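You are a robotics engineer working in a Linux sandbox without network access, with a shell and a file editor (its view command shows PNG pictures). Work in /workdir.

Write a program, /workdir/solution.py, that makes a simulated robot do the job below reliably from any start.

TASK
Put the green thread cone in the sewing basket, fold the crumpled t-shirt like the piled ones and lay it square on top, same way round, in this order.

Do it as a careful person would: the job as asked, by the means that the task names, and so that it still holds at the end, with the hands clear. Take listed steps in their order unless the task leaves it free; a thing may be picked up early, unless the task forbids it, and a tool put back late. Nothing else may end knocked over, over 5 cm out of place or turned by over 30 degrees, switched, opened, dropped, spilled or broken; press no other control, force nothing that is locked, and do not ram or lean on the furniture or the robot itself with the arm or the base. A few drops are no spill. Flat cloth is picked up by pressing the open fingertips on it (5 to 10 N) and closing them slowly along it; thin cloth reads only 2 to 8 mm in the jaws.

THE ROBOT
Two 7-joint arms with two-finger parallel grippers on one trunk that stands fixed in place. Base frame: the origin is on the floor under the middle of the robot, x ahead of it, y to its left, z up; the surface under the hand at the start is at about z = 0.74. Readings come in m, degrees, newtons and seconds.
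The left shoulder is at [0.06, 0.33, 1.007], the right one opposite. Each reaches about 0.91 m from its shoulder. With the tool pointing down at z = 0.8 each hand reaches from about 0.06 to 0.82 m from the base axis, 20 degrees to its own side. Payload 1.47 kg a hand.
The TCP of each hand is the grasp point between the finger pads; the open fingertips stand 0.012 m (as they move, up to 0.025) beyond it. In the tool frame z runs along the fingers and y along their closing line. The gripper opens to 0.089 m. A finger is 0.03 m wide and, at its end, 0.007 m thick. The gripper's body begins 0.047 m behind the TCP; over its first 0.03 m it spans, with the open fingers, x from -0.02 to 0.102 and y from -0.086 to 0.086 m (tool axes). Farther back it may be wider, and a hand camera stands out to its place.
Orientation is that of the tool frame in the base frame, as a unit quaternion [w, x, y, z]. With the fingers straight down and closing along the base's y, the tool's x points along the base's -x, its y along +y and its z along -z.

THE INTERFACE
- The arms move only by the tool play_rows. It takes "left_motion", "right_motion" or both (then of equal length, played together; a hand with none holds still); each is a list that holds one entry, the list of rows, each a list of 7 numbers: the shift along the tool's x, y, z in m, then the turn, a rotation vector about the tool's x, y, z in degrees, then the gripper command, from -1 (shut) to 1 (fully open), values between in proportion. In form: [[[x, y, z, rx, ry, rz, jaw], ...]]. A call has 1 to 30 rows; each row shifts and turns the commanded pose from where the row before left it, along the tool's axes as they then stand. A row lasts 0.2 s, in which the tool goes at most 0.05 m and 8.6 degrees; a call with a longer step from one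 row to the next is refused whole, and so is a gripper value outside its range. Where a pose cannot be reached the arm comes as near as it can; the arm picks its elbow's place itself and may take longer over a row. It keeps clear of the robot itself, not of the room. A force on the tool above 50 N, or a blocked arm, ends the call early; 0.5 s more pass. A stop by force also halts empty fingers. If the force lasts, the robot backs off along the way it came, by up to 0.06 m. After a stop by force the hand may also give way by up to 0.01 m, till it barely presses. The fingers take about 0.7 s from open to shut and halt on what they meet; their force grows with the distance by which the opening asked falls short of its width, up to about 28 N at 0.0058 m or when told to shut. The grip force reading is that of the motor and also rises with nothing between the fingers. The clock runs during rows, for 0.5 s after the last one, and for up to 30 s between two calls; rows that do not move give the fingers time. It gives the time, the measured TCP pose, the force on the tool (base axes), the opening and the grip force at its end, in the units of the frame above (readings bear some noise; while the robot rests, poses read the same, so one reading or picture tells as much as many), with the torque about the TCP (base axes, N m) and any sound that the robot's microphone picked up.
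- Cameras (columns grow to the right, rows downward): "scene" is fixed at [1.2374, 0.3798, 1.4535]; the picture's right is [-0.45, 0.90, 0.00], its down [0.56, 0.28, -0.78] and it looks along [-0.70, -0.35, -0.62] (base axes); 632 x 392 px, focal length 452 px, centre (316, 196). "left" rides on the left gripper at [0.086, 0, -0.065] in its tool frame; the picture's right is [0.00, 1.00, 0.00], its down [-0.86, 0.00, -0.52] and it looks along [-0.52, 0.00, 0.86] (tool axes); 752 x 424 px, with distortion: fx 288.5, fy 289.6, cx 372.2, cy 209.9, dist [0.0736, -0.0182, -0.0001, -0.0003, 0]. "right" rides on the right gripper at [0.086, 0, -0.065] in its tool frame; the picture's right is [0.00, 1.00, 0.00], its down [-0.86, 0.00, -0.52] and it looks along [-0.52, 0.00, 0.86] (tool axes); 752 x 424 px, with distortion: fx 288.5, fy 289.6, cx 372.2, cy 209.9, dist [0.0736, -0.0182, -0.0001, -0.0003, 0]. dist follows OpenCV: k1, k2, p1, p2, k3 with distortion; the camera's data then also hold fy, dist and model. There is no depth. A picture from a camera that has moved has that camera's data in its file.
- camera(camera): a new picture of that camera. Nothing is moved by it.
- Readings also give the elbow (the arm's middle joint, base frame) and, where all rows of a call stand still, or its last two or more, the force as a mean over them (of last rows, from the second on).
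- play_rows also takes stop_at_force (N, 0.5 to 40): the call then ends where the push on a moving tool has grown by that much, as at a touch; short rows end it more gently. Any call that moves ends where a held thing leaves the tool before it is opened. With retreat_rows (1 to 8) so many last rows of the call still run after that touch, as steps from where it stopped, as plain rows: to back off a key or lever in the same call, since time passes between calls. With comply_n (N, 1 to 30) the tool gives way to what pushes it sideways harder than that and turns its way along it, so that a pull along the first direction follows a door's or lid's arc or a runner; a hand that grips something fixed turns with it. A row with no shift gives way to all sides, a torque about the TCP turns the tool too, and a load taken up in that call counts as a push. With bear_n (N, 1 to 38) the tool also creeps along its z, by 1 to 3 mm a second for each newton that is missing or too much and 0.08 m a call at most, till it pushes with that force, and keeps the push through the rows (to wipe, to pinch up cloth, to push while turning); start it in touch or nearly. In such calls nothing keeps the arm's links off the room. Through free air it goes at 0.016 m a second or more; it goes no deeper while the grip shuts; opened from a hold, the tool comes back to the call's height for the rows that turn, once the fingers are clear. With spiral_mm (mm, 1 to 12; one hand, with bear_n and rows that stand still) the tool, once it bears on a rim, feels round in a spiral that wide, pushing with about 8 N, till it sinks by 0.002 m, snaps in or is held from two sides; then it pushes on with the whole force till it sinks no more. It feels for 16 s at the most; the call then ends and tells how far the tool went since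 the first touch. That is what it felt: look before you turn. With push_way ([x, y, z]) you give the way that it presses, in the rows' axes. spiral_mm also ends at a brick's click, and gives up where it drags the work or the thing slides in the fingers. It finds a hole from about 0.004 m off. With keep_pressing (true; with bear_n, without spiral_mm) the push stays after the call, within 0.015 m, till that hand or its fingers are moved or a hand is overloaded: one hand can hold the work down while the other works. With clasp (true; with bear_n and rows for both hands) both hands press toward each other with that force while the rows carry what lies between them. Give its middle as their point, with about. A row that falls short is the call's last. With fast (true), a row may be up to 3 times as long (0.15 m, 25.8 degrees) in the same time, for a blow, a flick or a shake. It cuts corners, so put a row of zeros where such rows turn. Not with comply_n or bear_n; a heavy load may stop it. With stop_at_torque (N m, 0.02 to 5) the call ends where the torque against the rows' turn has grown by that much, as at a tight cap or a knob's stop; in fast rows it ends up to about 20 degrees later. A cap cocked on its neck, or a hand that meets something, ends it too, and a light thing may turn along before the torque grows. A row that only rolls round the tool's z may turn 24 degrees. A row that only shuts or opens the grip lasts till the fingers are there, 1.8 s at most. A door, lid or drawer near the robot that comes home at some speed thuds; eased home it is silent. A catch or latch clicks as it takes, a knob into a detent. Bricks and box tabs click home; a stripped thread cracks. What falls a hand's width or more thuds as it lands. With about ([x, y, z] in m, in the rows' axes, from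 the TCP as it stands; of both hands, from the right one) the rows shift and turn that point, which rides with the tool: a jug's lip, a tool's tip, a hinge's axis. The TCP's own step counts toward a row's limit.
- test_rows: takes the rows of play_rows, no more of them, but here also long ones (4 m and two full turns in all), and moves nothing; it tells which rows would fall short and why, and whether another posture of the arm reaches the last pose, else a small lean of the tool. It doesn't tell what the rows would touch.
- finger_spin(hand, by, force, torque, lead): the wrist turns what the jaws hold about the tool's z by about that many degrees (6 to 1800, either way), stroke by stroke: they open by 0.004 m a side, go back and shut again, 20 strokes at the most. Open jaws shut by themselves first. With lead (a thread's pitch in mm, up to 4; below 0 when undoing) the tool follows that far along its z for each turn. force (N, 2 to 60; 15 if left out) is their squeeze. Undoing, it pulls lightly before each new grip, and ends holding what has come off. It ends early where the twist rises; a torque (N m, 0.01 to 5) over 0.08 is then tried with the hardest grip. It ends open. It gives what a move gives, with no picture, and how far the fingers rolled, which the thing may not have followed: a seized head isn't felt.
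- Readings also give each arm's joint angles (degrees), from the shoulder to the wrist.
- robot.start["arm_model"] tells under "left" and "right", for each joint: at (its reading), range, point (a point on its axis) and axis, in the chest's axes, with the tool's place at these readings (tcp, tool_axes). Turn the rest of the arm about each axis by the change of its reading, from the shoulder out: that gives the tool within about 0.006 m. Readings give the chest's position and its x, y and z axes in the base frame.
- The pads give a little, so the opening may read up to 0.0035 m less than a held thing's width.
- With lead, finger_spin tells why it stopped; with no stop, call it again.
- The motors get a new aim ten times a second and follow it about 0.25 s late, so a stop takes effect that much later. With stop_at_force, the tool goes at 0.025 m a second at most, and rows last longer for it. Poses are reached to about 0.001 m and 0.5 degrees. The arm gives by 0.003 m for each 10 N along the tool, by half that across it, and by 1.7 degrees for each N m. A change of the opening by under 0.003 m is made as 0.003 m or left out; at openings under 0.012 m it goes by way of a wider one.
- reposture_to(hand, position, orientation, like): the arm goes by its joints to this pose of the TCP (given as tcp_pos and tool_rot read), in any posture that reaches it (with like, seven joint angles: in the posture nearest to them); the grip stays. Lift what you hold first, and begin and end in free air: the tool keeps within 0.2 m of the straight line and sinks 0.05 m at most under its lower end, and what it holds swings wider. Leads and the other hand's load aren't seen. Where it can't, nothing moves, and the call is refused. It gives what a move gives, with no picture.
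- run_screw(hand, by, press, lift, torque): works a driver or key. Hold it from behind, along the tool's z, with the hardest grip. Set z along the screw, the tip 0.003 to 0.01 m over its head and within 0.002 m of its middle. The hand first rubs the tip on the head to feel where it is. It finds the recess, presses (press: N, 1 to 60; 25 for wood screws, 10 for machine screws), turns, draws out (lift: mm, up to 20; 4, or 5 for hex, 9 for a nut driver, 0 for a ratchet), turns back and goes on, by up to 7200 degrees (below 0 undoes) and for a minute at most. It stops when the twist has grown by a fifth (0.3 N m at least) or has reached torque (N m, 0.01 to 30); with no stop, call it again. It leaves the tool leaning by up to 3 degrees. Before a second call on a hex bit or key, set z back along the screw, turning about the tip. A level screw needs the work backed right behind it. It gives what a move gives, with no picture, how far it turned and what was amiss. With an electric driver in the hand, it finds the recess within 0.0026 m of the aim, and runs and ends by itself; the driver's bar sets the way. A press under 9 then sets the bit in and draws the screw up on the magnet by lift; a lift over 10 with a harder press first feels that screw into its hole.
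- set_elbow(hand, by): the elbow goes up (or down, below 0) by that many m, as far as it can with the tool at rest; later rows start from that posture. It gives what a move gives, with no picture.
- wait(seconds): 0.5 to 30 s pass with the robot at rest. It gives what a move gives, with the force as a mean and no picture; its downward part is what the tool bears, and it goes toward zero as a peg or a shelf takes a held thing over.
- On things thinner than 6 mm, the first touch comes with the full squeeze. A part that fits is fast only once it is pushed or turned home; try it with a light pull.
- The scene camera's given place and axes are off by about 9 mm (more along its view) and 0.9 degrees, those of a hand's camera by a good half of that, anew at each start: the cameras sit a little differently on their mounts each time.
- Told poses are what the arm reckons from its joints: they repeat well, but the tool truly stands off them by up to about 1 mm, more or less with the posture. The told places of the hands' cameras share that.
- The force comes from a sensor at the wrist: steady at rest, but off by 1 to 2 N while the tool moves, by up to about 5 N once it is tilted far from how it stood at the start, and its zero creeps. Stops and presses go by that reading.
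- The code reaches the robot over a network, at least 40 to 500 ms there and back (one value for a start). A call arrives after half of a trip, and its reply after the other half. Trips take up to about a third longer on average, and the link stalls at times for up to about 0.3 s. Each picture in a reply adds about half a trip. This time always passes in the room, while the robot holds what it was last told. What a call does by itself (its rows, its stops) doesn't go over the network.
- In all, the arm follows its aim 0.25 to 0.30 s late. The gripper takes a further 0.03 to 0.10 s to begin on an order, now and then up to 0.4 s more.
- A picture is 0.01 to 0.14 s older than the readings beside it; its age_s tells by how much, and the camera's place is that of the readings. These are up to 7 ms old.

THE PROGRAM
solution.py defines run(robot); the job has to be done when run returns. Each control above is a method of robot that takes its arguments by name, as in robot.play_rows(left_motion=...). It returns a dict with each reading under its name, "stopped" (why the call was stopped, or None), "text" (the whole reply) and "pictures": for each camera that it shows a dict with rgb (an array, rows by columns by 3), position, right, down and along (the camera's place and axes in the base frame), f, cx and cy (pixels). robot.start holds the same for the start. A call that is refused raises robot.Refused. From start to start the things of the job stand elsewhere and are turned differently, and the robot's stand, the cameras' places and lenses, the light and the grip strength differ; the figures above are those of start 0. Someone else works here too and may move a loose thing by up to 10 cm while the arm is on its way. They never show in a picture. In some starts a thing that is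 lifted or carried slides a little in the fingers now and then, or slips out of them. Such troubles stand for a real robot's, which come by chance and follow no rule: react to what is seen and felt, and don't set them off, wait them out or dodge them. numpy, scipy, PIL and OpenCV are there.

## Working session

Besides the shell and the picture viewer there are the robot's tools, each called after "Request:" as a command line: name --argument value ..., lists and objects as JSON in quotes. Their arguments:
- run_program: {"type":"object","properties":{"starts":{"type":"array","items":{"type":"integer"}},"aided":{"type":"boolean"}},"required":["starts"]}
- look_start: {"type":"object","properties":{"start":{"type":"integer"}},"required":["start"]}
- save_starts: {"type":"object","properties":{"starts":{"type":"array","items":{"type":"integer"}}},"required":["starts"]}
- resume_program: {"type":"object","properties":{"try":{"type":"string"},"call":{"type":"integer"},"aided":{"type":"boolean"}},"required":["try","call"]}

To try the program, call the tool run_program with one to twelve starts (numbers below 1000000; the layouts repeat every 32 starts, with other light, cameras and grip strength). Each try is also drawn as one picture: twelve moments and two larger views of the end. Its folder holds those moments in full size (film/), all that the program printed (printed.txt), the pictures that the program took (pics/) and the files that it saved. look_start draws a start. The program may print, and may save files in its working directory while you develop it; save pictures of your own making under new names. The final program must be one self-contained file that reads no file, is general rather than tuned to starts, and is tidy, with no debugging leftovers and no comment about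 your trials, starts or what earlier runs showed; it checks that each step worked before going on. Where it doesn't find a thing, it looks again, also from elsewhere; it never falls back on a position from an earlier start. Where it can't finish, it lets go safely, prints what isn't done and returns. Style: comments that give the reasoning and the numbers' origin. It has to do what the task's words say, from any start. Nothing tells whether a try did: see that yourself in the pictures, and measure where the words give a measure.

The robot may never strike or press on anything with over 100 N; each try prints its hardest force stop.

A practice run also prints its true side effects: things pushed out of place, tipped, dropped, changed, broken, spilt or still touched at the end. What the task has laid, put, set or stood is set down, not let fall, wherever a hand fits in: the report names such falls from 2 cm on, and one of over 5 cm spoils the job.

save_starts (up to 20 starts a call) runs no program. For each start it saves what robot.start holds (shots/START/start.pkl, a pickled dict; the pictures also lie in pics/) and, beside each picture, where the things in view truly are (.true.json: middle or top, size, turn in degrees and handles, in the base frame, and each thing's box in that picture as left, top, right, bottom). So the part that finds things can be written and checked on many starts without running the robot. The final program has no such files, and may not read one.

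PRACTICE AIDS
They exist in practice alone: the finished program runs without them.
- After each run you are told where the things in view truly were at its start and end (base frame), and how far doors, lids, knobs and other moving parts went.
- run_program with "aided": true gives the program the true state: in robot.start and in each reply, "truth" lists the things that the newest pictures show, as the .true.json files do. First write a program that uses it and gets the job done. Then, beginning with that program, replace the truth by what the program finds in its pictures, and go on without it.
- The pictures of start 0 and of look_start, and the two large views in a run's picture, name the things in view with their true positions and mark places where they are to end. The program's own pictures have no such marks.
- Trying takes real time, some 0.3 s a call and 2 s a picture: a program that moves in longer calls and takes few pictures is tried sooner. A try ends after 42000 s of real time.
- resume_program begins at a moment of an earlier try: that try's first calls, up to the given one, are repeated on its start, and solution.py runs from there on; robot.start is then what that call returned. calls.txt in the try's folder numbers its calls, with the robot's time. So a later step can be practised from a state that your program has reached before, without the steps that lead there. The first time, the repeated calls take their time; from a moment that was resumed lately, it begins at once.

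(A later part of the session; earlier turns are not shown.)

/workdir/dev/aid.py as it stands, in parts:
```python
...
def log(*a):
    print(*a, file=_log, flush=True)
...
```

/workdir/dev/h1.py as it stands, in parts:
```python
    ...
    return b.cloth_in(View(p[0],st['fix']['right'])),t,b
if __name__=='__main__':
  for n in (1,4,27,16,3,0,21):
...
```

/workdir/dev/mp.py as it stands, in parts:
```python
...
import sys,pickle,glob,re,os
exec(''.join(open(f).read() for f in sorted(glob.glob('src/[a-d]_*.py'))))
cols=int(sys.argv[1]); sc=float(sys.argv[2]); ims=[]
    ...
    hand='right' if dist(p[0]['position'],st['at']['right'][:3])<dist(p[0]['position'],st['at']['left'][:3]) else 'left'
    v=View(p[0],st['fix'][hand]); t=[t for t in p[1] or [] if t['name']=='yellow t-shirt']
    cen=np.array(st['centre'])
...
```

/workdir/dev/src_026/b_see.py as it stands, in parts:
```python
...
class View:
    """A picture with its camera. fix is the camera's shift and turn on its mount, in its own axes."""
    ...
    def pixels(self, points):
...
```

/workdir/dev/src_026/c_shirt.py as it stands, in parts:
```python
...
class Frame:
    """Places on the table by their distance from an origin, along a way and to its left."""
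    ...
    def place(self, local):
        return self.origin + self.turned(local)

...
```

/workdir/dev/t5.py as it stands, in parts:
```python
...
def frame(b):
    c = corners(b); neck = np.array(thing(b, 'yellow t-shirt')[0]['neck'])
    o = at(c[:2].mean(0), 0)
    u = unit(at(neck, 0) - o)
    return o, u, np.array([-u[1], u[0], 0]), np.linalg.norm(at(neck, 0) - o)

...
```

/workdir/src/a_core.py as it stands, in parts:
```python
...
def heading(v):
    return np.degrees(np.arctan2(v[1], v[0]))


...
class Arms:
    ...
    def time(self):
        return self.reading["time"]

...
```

```bash
cd /workdir; for s in 15 26 12 2 18 9 14 8 25 22 24 5; do echo == $s; grep -E "TROUBLE|WELL|HELD|BAND|PLACES|FELT|SLID|STACK" runs/027_start$s/log.txt | cut -c1-200; done
```

```text
== 15
   BAND [0.345 0.008] -1.5 length 0.431 width 0.182 bulge 0.004
   BAND [0.519 0.002] -1.5 length 0.237 width 0.180 bulge 0.003
   PLACES [ 0.457 -0.431] -12 -> [ 0.464 -0.372] -3 [0.57 0.  ] awk 0.04
   SLID [ 0.464 -0.372] -3 goal [ 0.464 -0.372] -3
   FELT 0.7816 level 0.7768
   BAND [0.684 0.001] 179.6 length 0.235 width 0.184 bulge 0.002
   HELD True [0.008, 0.0092]
   WELL False
   STACK [ 0.476 -0.372] 0
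   SLID [ 0.457 -0.431] -11 goal [ 0.457 -0.431] -12
   STACK [ 0.466 -0.431] -15
== 26
   BAND [0.394 0.195] 2.9 length 0.431 width 0.186 bulge 0.010
   BAND [0.466 0.203] 1.6 length 0.240 width 0.190 bulge 0.005
   PLACES [ 0.656 -0.168] 10 -> [ 0.656 -0.168] 10 [0.57  0.092] awk 0.04
   FELT 0.7805 level 0.7741
   BAND [0.683 0.099] -174.3 length 0.239 width 0.189 bulge 0.003
   HELD True [0.0092, 0.0071]
   WELL False
== 12
   BAND [ 0.341 -0.014] 1.3 length 0.429 width 0.179 bulge 0.003
   BAND [ 0.524 -0.001] -3.3 length 0.228 width 0.181 bulge 0.003
   PLACES [ 0.401 -0.5  ] 10 -> [ 0.418 -0.422] 6 [0.57 0.  ] awk 0.00
   SLID [ 0.418 -0.422] 6 goal [ 0.418 -0.422] 6
   FELT 0.7813 level 0.7731
   BAND [0.683 0.006] -177.5 length 0.227 width 0.183 bulge 0.003
   HELD True [0.0079, 0.0083]
   WELL False
   STACK [ 0.438 -0.411] 5
   SLID [ 0.401 -0.5  ] 10 goal [ 0.401 -0.5  ] 10
   STACK [ 0.429 -0.485] 4
== 2
   TROUBLE stopped in row 5 (left hand): the held thing left the tool; the commanded pose is now the measured one move carry run
   TROUBLE stopped in row 10 (left hand): the held thing left the tool; the commanded pose is now the measured one move carry run
   TROUBLE stopped in row 11 (left hand): the held thing left the tool; the commanded pose is now the measured one move carry run
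   TROUBLE stopped in row 8 (left hand): the held thing left the tool; the commanded pose is now the measured one move carry run
   BAND [0.377 0.001] 14.0 length 0.436 width 0.186 bulge 0.007
   BAND [0.382 0.002] 14.1 length 0.432 width 0.186 bulge 0.007
   BAND [0.385 0.003] 14.0 length 0.429 width 0.188 bulge 0.006
   BAND [0.47  0.027] 10.9 length 0.242 width 0.190 bulge 0.005
   PLACES [ 0.595 -0.295] -18 -> [ 0.598 -0.235] -9 [0.57  0.026] awk 0.04
   SLID [ 0.598 -0.235] -9 goal [ 0.598 -0.235] -9
   FELT 0.7811 level 0.7766
   BAND [0.69  0.037] -175.9 length 0.241 width 0.193 bulge 0.003
   HELD True [0.0068, 0.0073]
   WELL False
   STACK [ 0.609 -0.23 ] -9
   SLID [ 0.595 -0.295] -16 goal [ 0.595 -0.295] -18
   STACK [ 0.605 -0.288] -21
== 18
   BAND [0.399 0.002] -10.6 length 0.429 width 0.179 bulge 0.005
   BAND [ 0.495 -0.019] -14.7 length 0.230 width 0.181 bulge 0.008
   PLACES [ 0.587 -0.546] 24 -> [ 0.514 -0.382] 24 [0.57 0.  ] awk 0.00
   SLID [ 0.514 -0.382] 24 goal [ 0.514 -0.382] 24
   FELT 0.7814 level 0.7717
   BAND [0.686 0.005] -178.8 length 0.229 width 0.184 bulge 0.005
   HELD True [0.0075, 0.0088]
   WELL False
   STACK [ 0.527 -0.379] 27
   SLID [ 0.587 -0.546] 24 goal [ 0.587 -0.546] 24
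   STACK [ 0.596 -0.541] 23
== 9
   TROUBLE stopped in row 11 (left hand): the held thing left the tool; the commanded pose is now the measured one move carry run
   BAND [ 0.341 -0.007] -1.0 length 0.430 width 0.187 bulge 0.004
   BAND [ 0.52  -0.015] 0.4 length 0.230 width 0.181 bulge 0.002
   PLACES [ 0.372 -0.431] 34 -> [ 0.362 -0.312] 16 [0.57 0.  ] awk 0.13
   SLID [ 0.362 -0.312] 16 goal [ 0.362 -0.312] 16
   FELT 0.7797 level 0.7682
   BAND [0.688 0.   ] -178.7 length 0.229 width 0.183 bulge 0.003
   HELD True [0.0096, 0.0088]
   WELL True
   STACK [ 0.366 -0.308] 13
   SLID [ 0.372 -0.431] 34 goal [ 0.372 -0.431] 34
   STACK [ 0.391 -0.415] 30
== 14
   BAND [ 0.429 -0.002] -8.5 length 0.429 width 0.187 bulge 0.004
   BAND [ 0.505 -0.018] -8.0 length 0.227 width 0.191 bulge 0.003
   PLACES [ 0.767 -0.489] 17 -> [ 0.665 -0.294] 39 [0.572 0.   ] awk 0.03
   SLID [ 0.823 -0.415] 39 goal [ 0.665 -0.294] 39
   FELT 0.7796 level 0.7725
   BAND [0.683 0.005] -178.0 length 0.227 width 0.193 bulge 0.004
   HELD True [0.0076, 0.008]
   TROUBLE an arm fell short of its goal move through lay
   TROUBLE stopped in row 6 (left hand): the held thing left the tool; the commanded pose is now the measured one move let_go pile_shirt
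   TROUBLE stopped in row 9 (left hand): the force on the tool passed its limit at 64 N (the readings are from after the stop) (hand on the other arm); the commanded pose is now the measured one move 
   STACK [ 0.824 -0.428] 34
   SLID [ 0.827 -0.488] 19 goal [ 0.767 -0.489] 17
   STACK [ 0.834 -0.483] 25
   STACK [ 0.834 -0.483] 24
   TROUBLE the pile can't be pushed that way slide g put_back
   STACK [ 0.835 -0.482] 25
   TROUBLE the pile can't be pushed that way slide g put_back
   STACK [ 0.835 -0.483] 25
   TROUBLE the pile can't be pushed that way slide g put_back
   STACK [ 0.835 -0.482] 25
   TROUBLE the pile can't be pushed that way slide g put_back
== 8
   TROUBLE an arm fell short of its goal move release fold
   TROUBLE an arm fell short of its goal move let_go pile_shirt
   TROUBLE a hand missed the cloth take g step
   TROUBLE stopped in row 13 (left hand): the held thing left the tool; the commanded pose is now the measured one move through lift
   TROUBLE an arm fell short of its goal move go go_alone
   TROUBLE a hand missed the cloth take g step
   TROUBLE a hand missed the cloth take g step
   TROUBLE stopped in row 7 (left hand): the held thing left the tool; the commanded pose is now the measured one move through lay
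   BAND [0.327 0.009] 8.4 length 0.431 width 0.186 bulge 0.009
   BAND [0.468 0.03 ] 8.2 length 0.247 width 0.185 bulge 0.005
   PLACES [ 0.549 -0.288] 21 -> [ 0.549 -0.288] 21 [0.57 0.  ] awk 0.04
   FELT 0.7813 level 0.7826
   BAND [ 0.689 -0.003] 178.3 length 0.244 width 0.190 bulge 0.004
   HELD True [0.0064, 0.0048]
== 25
   BAND [ 0.343 -0.01 ] 0.4 length 0.432 width 0.189 bulge 0.006
   BAND [ 0.516 -0.011] 0.5 length 0.228 width 0.188 bulge 0.004
   PLACES [ 0.477 -0.493] -9 -> [ 0.48  -0.393] 6 [0.57 0.  ] awk 0.02
   SLID [ 0.48  -0.393] 6 goal [ 0.48  -0.393] 6
   FELT 0.7812 level 0.7762
   BAND [0.683 0.007] -177.0 length 0.228 width 0.187 bulge 0.004
   HELD True [0.0085, 0.008]
   WELL False
   STACK [ 0.503 -0.384] 0
   SLID [ 0.477 -0.493] -9 goal [ 0.477 -0.493] -9
   STACK [ 0.507 -0.491] -15
== 22
   TROUBLE the thread cone has moved carry run run
   BAND [ 0.346 -0.081] 0.7 length 0.429 width 0.179 bulge 0.005
   BAND [ 0.498 -0.075] -0.1 length 0.233 width 0.184 bulge 0.003
   PLACES [ 0.667 -0.587] -26 -> [ 0.595 -0.316] 16 [ 0.57  -0.047] awk 0.03
   SLID [ 0.595 -0.316] 16 goal [ 0.595 -0.316] 16
   FELT 0.7781 level 0.7728
   BAND [ 0.686 -0.065] 173.0 length 0.234 width 0.187 bulge 0.002
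   HELD True [0.0097, 0.0092]
   WELL True
   STACK [ 0.618 -0.305] 18
   SLID [ 0.667 -0.587] -26 goal [ 0.667 -0.587] -26
   STACK [ 0.666 -0.578] -28
== 24
   BAND [0.43  0.007] -7.9 length 0.428 width 0.184 bulge 0.008
   BAND [ 0.511 -0.002] -10.1 length 0.236 width 0.194 bulge 0.004
   PLACES [ 0.704 -0.463] -30 -> [ 0.68  -0.245] 3 [0.57  0.004] awk 0.19
   SLID [ 0.68  -0.245] 3 goal [ 0.68  -0.245] 3
   FELT 0.7812 level 0.7736
   BAND [0.686 0.005] -177.6 length 0.237 width 0.193 bulge 0.004
   HELD True [0.0084, 0.01]
   WELL True
   STACK [ 0.698 -0.244] 10
   SLID [ 0.704 -0.463] -30 goal [ 0.704 -0.463] -30
   STACK [ 0.703 -0.458] -29
== 5
   BAND [0.337 0.008] -1.0 length 0.434 width 0.191 bulge 0.005
   BAND [0.511 0.01 ] -3.0 length 0.245 width 0.189 bulge 0.007
   PLACES [ 0.503 -0.44 ] 21 -> [ 0.489 -0.402] 19 [0.57 0.  ] awk 0.00
   SLID [ 0.489 -0.402] 19 goal [ 0.489 -0.402] 19
   FELT 0.7813 level 0.7796
   BAND [0.688 0.006] -177.3 length 0.242 width 0.191 bulge 0.006
   HELD True [0.0096, 0.0088]
   WELL True
   STACK [ 0.484 -0.398] 19
   SLID [ 0.503 -0.44 ] 21 goal [ 0.503 -0.44 ] 21
   STACK [ 0.496 -0.431] 16
```

```bash
cd /workdir; F=""; for s in 15 26 12 2 18 9 25 22 24 5; do F="$F $(ls runs/027_start$s/*_lies_well.pkl | tail -1)"; done; C=pile Z=0.797 H=75 W=70 python3 dev/mp.py 4 2.4 $F
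```

```text
(no output)
```

View /workdir/dev/v.png

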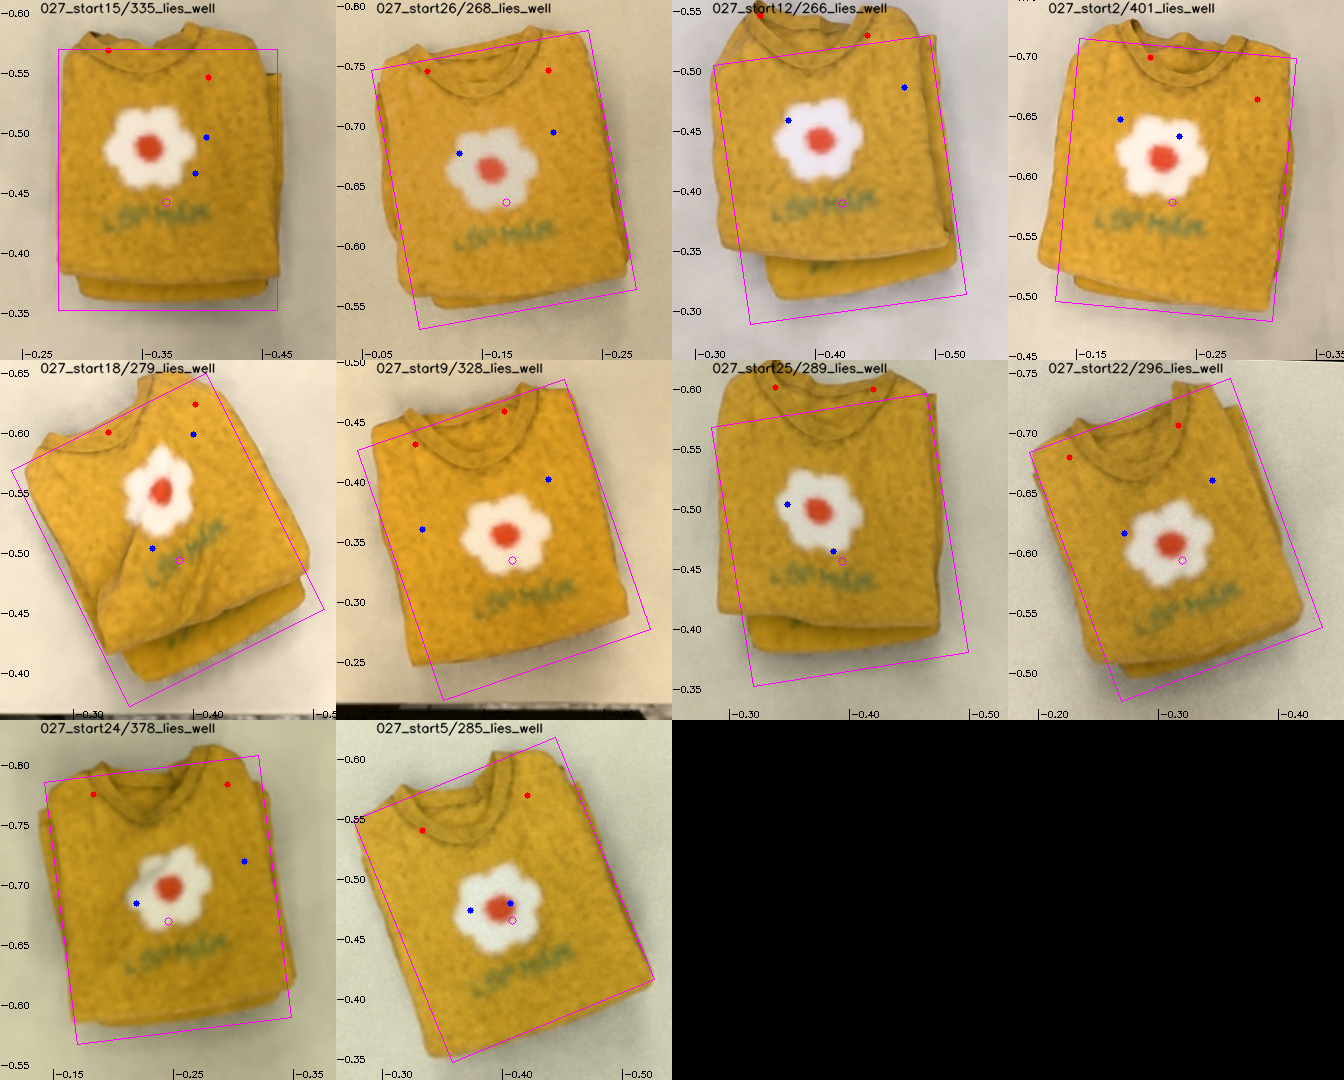

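```bash
cd /workdir; mid() { ls runs/027_start$1/*_stereo.pkl | sort | awk 'NR%3==2' | tail -n +2; }; F=""; for s in 15 26 12 2 18 25; do F="$F $(mid $s)"; done; C=pile Z=0.797 H=78 W=66 python3 dev/mp.py 6 1.8 $F; grep -hE "TOUCH|smooth:|touch:" runs/027_start12/log.txt runs/027_start25/log.txt runs/027_start5/log.txt | cut -c1-170
```

```text
191 play touch:1814 t=371.6 r=2 r[ 0.41  -0.42   0.806] F[-0.3 -0.6  0.1] w0.0115 j[-43  -3  29 151   3  32  65] 
   TOUCH [ 4.10500e-01 -4.20000e-01  7.81300e-01 -1.16000e-02  1.61600e-01
229 play touch:1814 t=440.9 r=38 r[ 0.419 -0.384  0.818] F[-0.3 -0.6  1.8] w0.0112 j[-32  -5  24 150   3  34  51] 
   TOUCH [ 4.188000e-01 -3.837000e-01  7.935000e-01  1.377000e-01 -2.160000e-01
230 play smooth:1837 t=445.1 r=84 r[ 0.453 -0.365  0.878] F[-0.4 -1.1 -0.4] w0.0889 j[-30  -8  25 140   4  46  54]
233 play touch:1814 t=449.9 r=31 r[ 0.429 -0.453  0.818] F[-0.4 -0.7  2.6] w0.0119 j[-38   0  20 145   0  36  83] 
   TOUCH [ 4.2910e-01 -4.5260e-01  7.9340e-01 -5.5300e-02  2.5010e-01  7.8071e+01
234 play smooth:1837 t=454.0 r=84 r[ 0.467 -0.46   0.878] F[-0.2 -0.5 -0.5] w0.0889 j[-37  -1  19 134   1  48  84]
247 play touch:1814 t=471.4 r=42 r[ 0.416 -0.359  0.817] F[-0.8 -0.6  2.4] w0.0115 j[-59  -9  56 151  14  35  67] 
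   TOUCH [ 4.15600e-01 -3.58800e-01  7.92400e-01 -1.73000e-01  1.50300e-01
248 play smooth:1837 t=475.6 r=117 r[ 0.453 -0.353  0.876] F[-0.6 -0.9 -0.4] w0.0886 j[-60 -12  56 140  14  47  68]
251 play touch:1814 t=480.1 r=42 r[ 0.433 -0.478  0.818] F[-0.6 -0.3  2.2] w0.0122 j[-66   2  44 143  -3  35  62] 
   TOUCH [ 4.32800e-01 -4.77900e-01  7.93300e-01  2.48500e-01 -6.29000e-02
252 play smooth:1837 t=484.3 r=98 r[ 0.47  -0.472  0.878] F[-0.7 -1.3 -0.9] w0.0889 j[-63   0  44 132   0  47  63]
214 play touch:1814 t=382.1 r=2 r[ 0.475 -0.392  0.806] F[-0.2  0.3  0.2] w0.0125 j[-24   7  16 139  -3  34  75] 
   TOUCH [ 4.74600e-01 -3.92200e-01  7.81200e-01 -1.61700e-01 -1.27000e-02
252 play touch:1814 t=444.4 r=33 r[ 0.483 -0.355  0.82 ] F[0.1 0.3 2.7] w0.0115 j[-16   6  12 138  -2  37  59] 
   TOUCH [ 4.82700e-01 -3.55400e-01  7.94900e-01  5.81000e-02  9.87000e-02
253 play smooth:1837 t=448.6 r=84 r[ 0.517 -0.337  0.88 ] F[-0.1  0.7  0. ] w0.0887 j[-14   4  13 128  -1  48  61]
256 play touch:1814 t=452.7 r=35 r[ 0.495 -0.425  0.817] F[-0.4  0.9  2.6] w0.0125 j[-19   9   6 133  -2  38  90] 
   TOUCH [ 4.94600e-01 -4.24800e-01  7.91700e-01  0.00000e+00  0.00000e+00
257 play smooth:1837 t=456.9 r=98 r[ 0.532 -0.432  0.877] F[-0.1  0.6  0.1] w0.0887 j[-18   9   6 122  -1  49  90]
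270 play touch:1814 t=472.9 r=41 r[ 0.479 -0.331  0.818] F[0.6 0.7 2.4] w0.0115 j[-36   6  35 139  -6  36  85] 
   TOUCH [ 4.79300e-01 -3.31300e-01  7.93200e-01  2.35700e-01  1.00300e-01
271 play smooth:1837 t=476.9 r=108 r[ 0.517 -0.325  0.877] F[-0.2  0.7 -0.2] w0.0885 j[-33   5  34 127  -4  48  85]
274 play touch:1814 t=480.9 r=21 r[ 0.497 -0.449  0.817] F[-0.1  0.5  1.9] w0.0120 j[-42  12  27 131  -9  39  72] 
   TOUCH [ 4.97200e-01 -4.49200e-01  7.92200e-01 -1.61600e-01 -1.24000e-02
275 play smooth:1837 t=484.9 r=75 r[ 0.535 -0.442  0.875] F[-0.1  0.8 -0.3] w0.0887 j[-39  11  26 120  -7  50  73]
210 play touch:1814 t=424.5 r=2 r[ 0.483 -0.401  0.806] F[ 0.2  0.  -0.1] w0.0123 j[-22   8  13 137  -4  35  61] 
   TOUCH [ 4.832000e-01 -4.011000e-01  7.814000e-01 -3.180000e-02 -2.542000e-01
248 play touch:1814 t=492.6 r=40 r[ 0.482 -0.364  0.817] F[-0.5  0.   2.4] w0.0120 j[-14   6  10 138  -2  36  44] 
   TOUCH [ 4.82400e-01 -3.64500e-01  7.92000e-01 -4.62000e-02 -1.04900e-01
249 play smooth:1837 t=497.7 r=118 r[ 0.511 -0.338  0.877] F[-0.3 -0.1 -0.4] w0.0888 j[-12   4  11 129  -1  48  48]
252 play touch:1814 t=502.7 r=46 r[ 0.51  -0.428  0.816] F[-0.5  0.   1.7] w0.0123 j[-16  12   4 130  -1  38  76] 
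   TOUCH [ 5.10500e-01 -4.28000e-01  7.91500e-01  7.95000e-02  8.26000e-02
253 play smooth:1837 t=507.0 r=112 r[ 0.549 -0.426  0.875] F[ 0.  -0.3 -0.8] w0.0884 j[-15  12   4 119  -1  50  77]
266 play touch:1814 t=524.0 r=24 r[ 0.474 -0.341  0.817] F[-0.9 -0.4  3. ] w0.0116 j[-33   5  31 140  -4  36  69] 
   TOUCH [ 4.742000e-01 -3.410000e-01  7.917000e-01 -9.520000e-02  6.390000e-02
267 play smooth:1837 t=528.3 r=78 r[ 0.509 -0.325  0.876] F[ 0.2  0.1 -0.2] w0.0888 j[-30   4  31 129  -3  48  70]
270 play touch:1814 t=532.9 r=33 r[ 0.519 -0.451  0.817] F[-0.5 -0.3  1.9] w0.0112 j[-38  15  23 127 -10  40  60] 
   TOUCH [ 5.192000e-01 -4.512000e-01  7.921000e-01  3.140000e-02 -1.589000e-01
271 play smooth:1837 t=537.1 r=64 r[ 0.554 -0.436  0.876] F[-0.2 -0.2 -0.6] w0.0888 j[-34  14  24 117  -7  51  61]
```

View /workdir/dev/v.png

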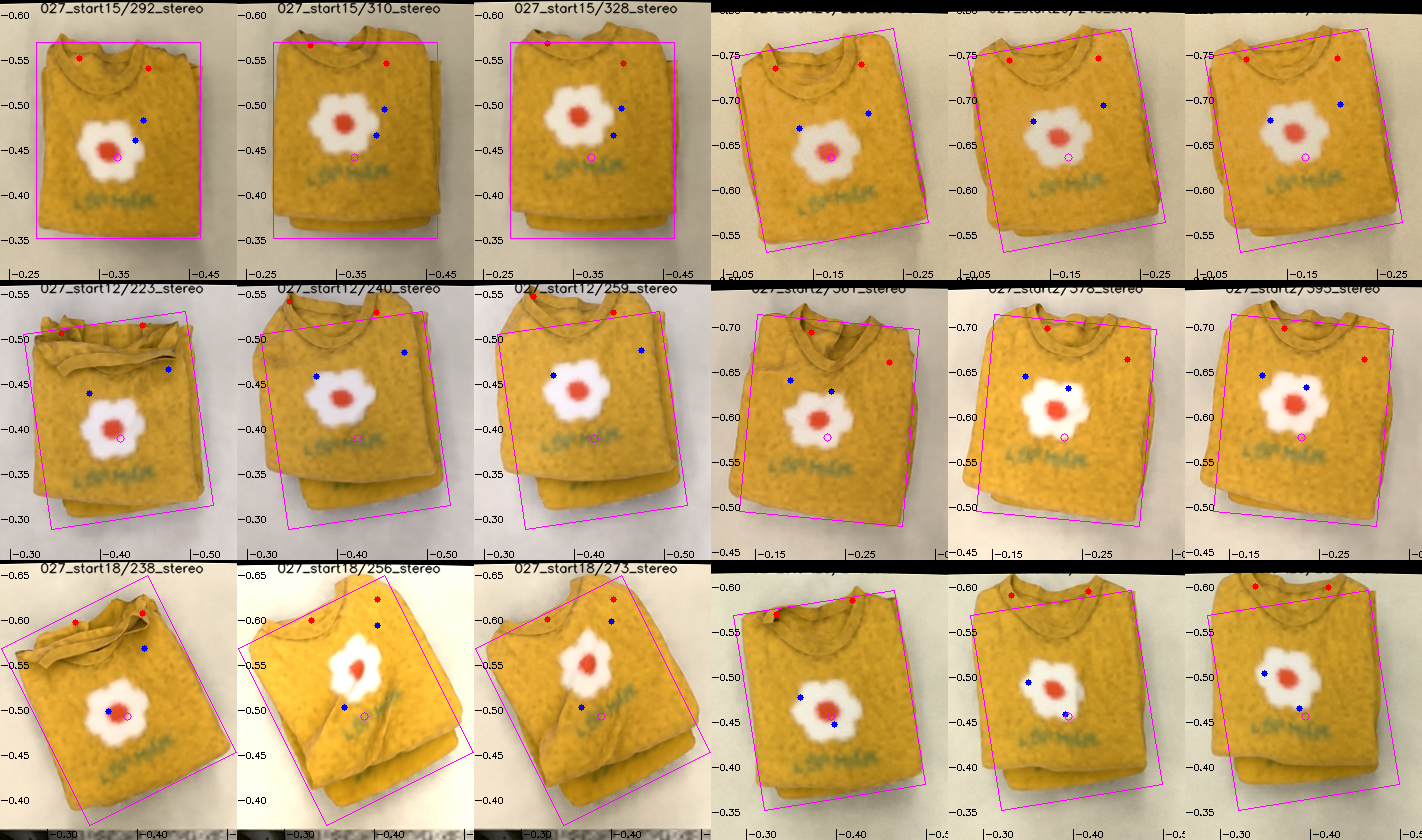

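```bash
cd /workdir; cat > dev/st.py <<'E'
# usage: st.py run starts... : plane-sweep height maps, one row per start
import sys,pickle,glob,os,time
exec(''.join(open(f).read() for f in sorted(glob.glob('src/[a-d]_*.py'))))
def relief(views, frame, levels):
    step=0.0015
    u,v=np.mgrid[0.16:-0.16:-step,0.135:-0.135:-step]
    xy=frame.place(np.stack([u,v],-1))
    costs=[];ims=[]
    for z in levels:
        pts=np.dstack([xy,np.full(u.shape,z)])
        maps=[cv2.remap(w.rgb.astype(np.float32),w.pixels(pts).astype(np.float32),None,cv2.INTER_LINEAR) for w in views]
        g=[np.log(m.sum(2)+30) for m in maps]
        g=[a-cv2.GaussianBlur(a,(0,0),3) for a in g]
        e=[cv2.GaussianBlur(a*a,(0,0),3)+2e-5 for a in g]
        c=sum(cv2.GaussianBlur(g[i]*g[j],(0,0),3)/np.sqrt(e[i]*e[j]) for i,j in itertools.combinations(range(len(g)),2))
        costs.append(cv2.GaussianBlur(c,(0,0),1.5)); ims.append(maps[1])
    costs=np.array(costs); k=costs.argmax(0)
    return levels[k], costs.max(0)/3, np.take_along_axis(np.array(ims),k[None,...,None],0)[0]
if __name__=='__main__':
  rows=[]
  for n in sys.argv[2:]:
    fs=sorted(glob.glob(f'runs/{sys.argv[1]}_start{n}/*_stereo.pkl')); row=[]
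    for i in range(0,len(fs)-2,3):
        P=[pickle.load(open(f,'rb')) for f in fs[i:i+3]]; st=P[0][3]; fr=Frame(st['pile']['centre'],heading(st['pile']['up']))
        t0=time.time(); h,c,im=relief([View(p[0],st['fix']['right']) for p in P],fr,np.arange(0.734,0.85,0.002))
        col=cv2.applyColorMap(np.clip((h-0.76)/0.07*255,0,255).astype(np.uint8),cv2.COLORMAP_JET); col[c<0.25]//=4
        t=[t for t in P[1][1] if t['name']=='yellow t-shirt']
        cv2.putText(col,'%s %.3f m%.3f'%(n,t[0]['top_z'] if t else 0,np.median(h[70:140,60:120])),(2,10),0,0.38,(255,255,255),1)
        row+= [im[:,:,::-1].astype(np.uint8),col]
    rows.append(np.hstack((row+[row[0]*0]*8)[:8]))
  print(time.time()-t0); cv2.imwrite('dev/v.png',np.vstack(rows))
E
python3 dev/st.py 027 15 26 12 2 18
```

```text
0.4965059757232666
```

View /workdir/dev/v.png

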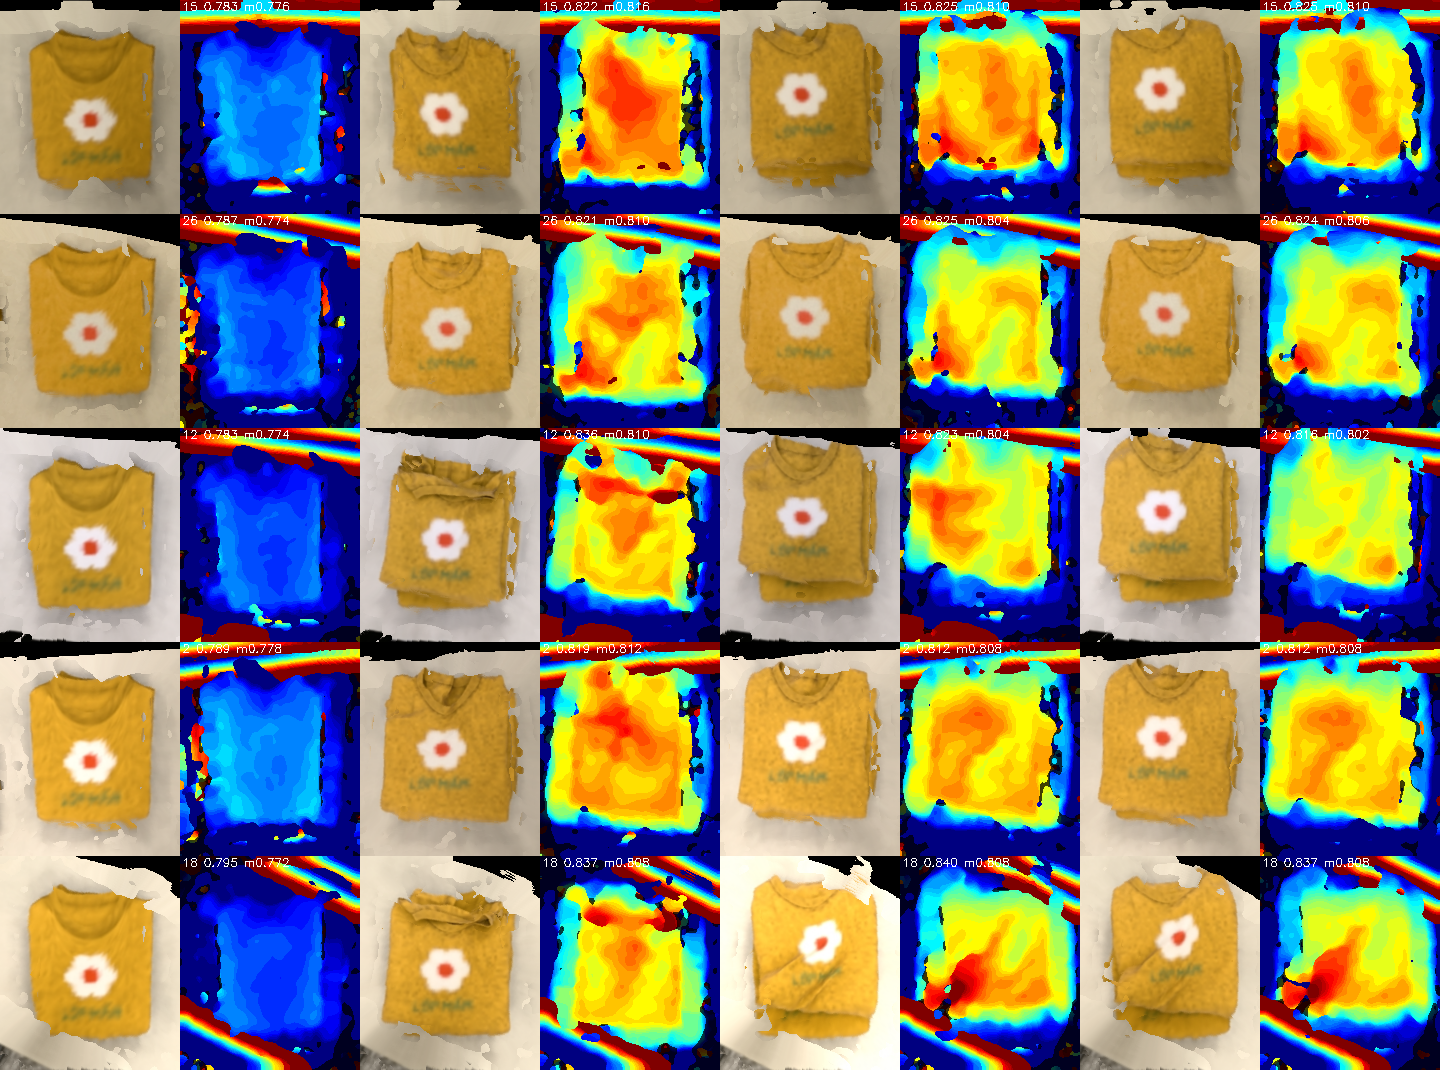

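```bash
cd /workdir; python3 dev/st.py 027 9 25 22 24 5
```

```text
0.49590277671813965
```

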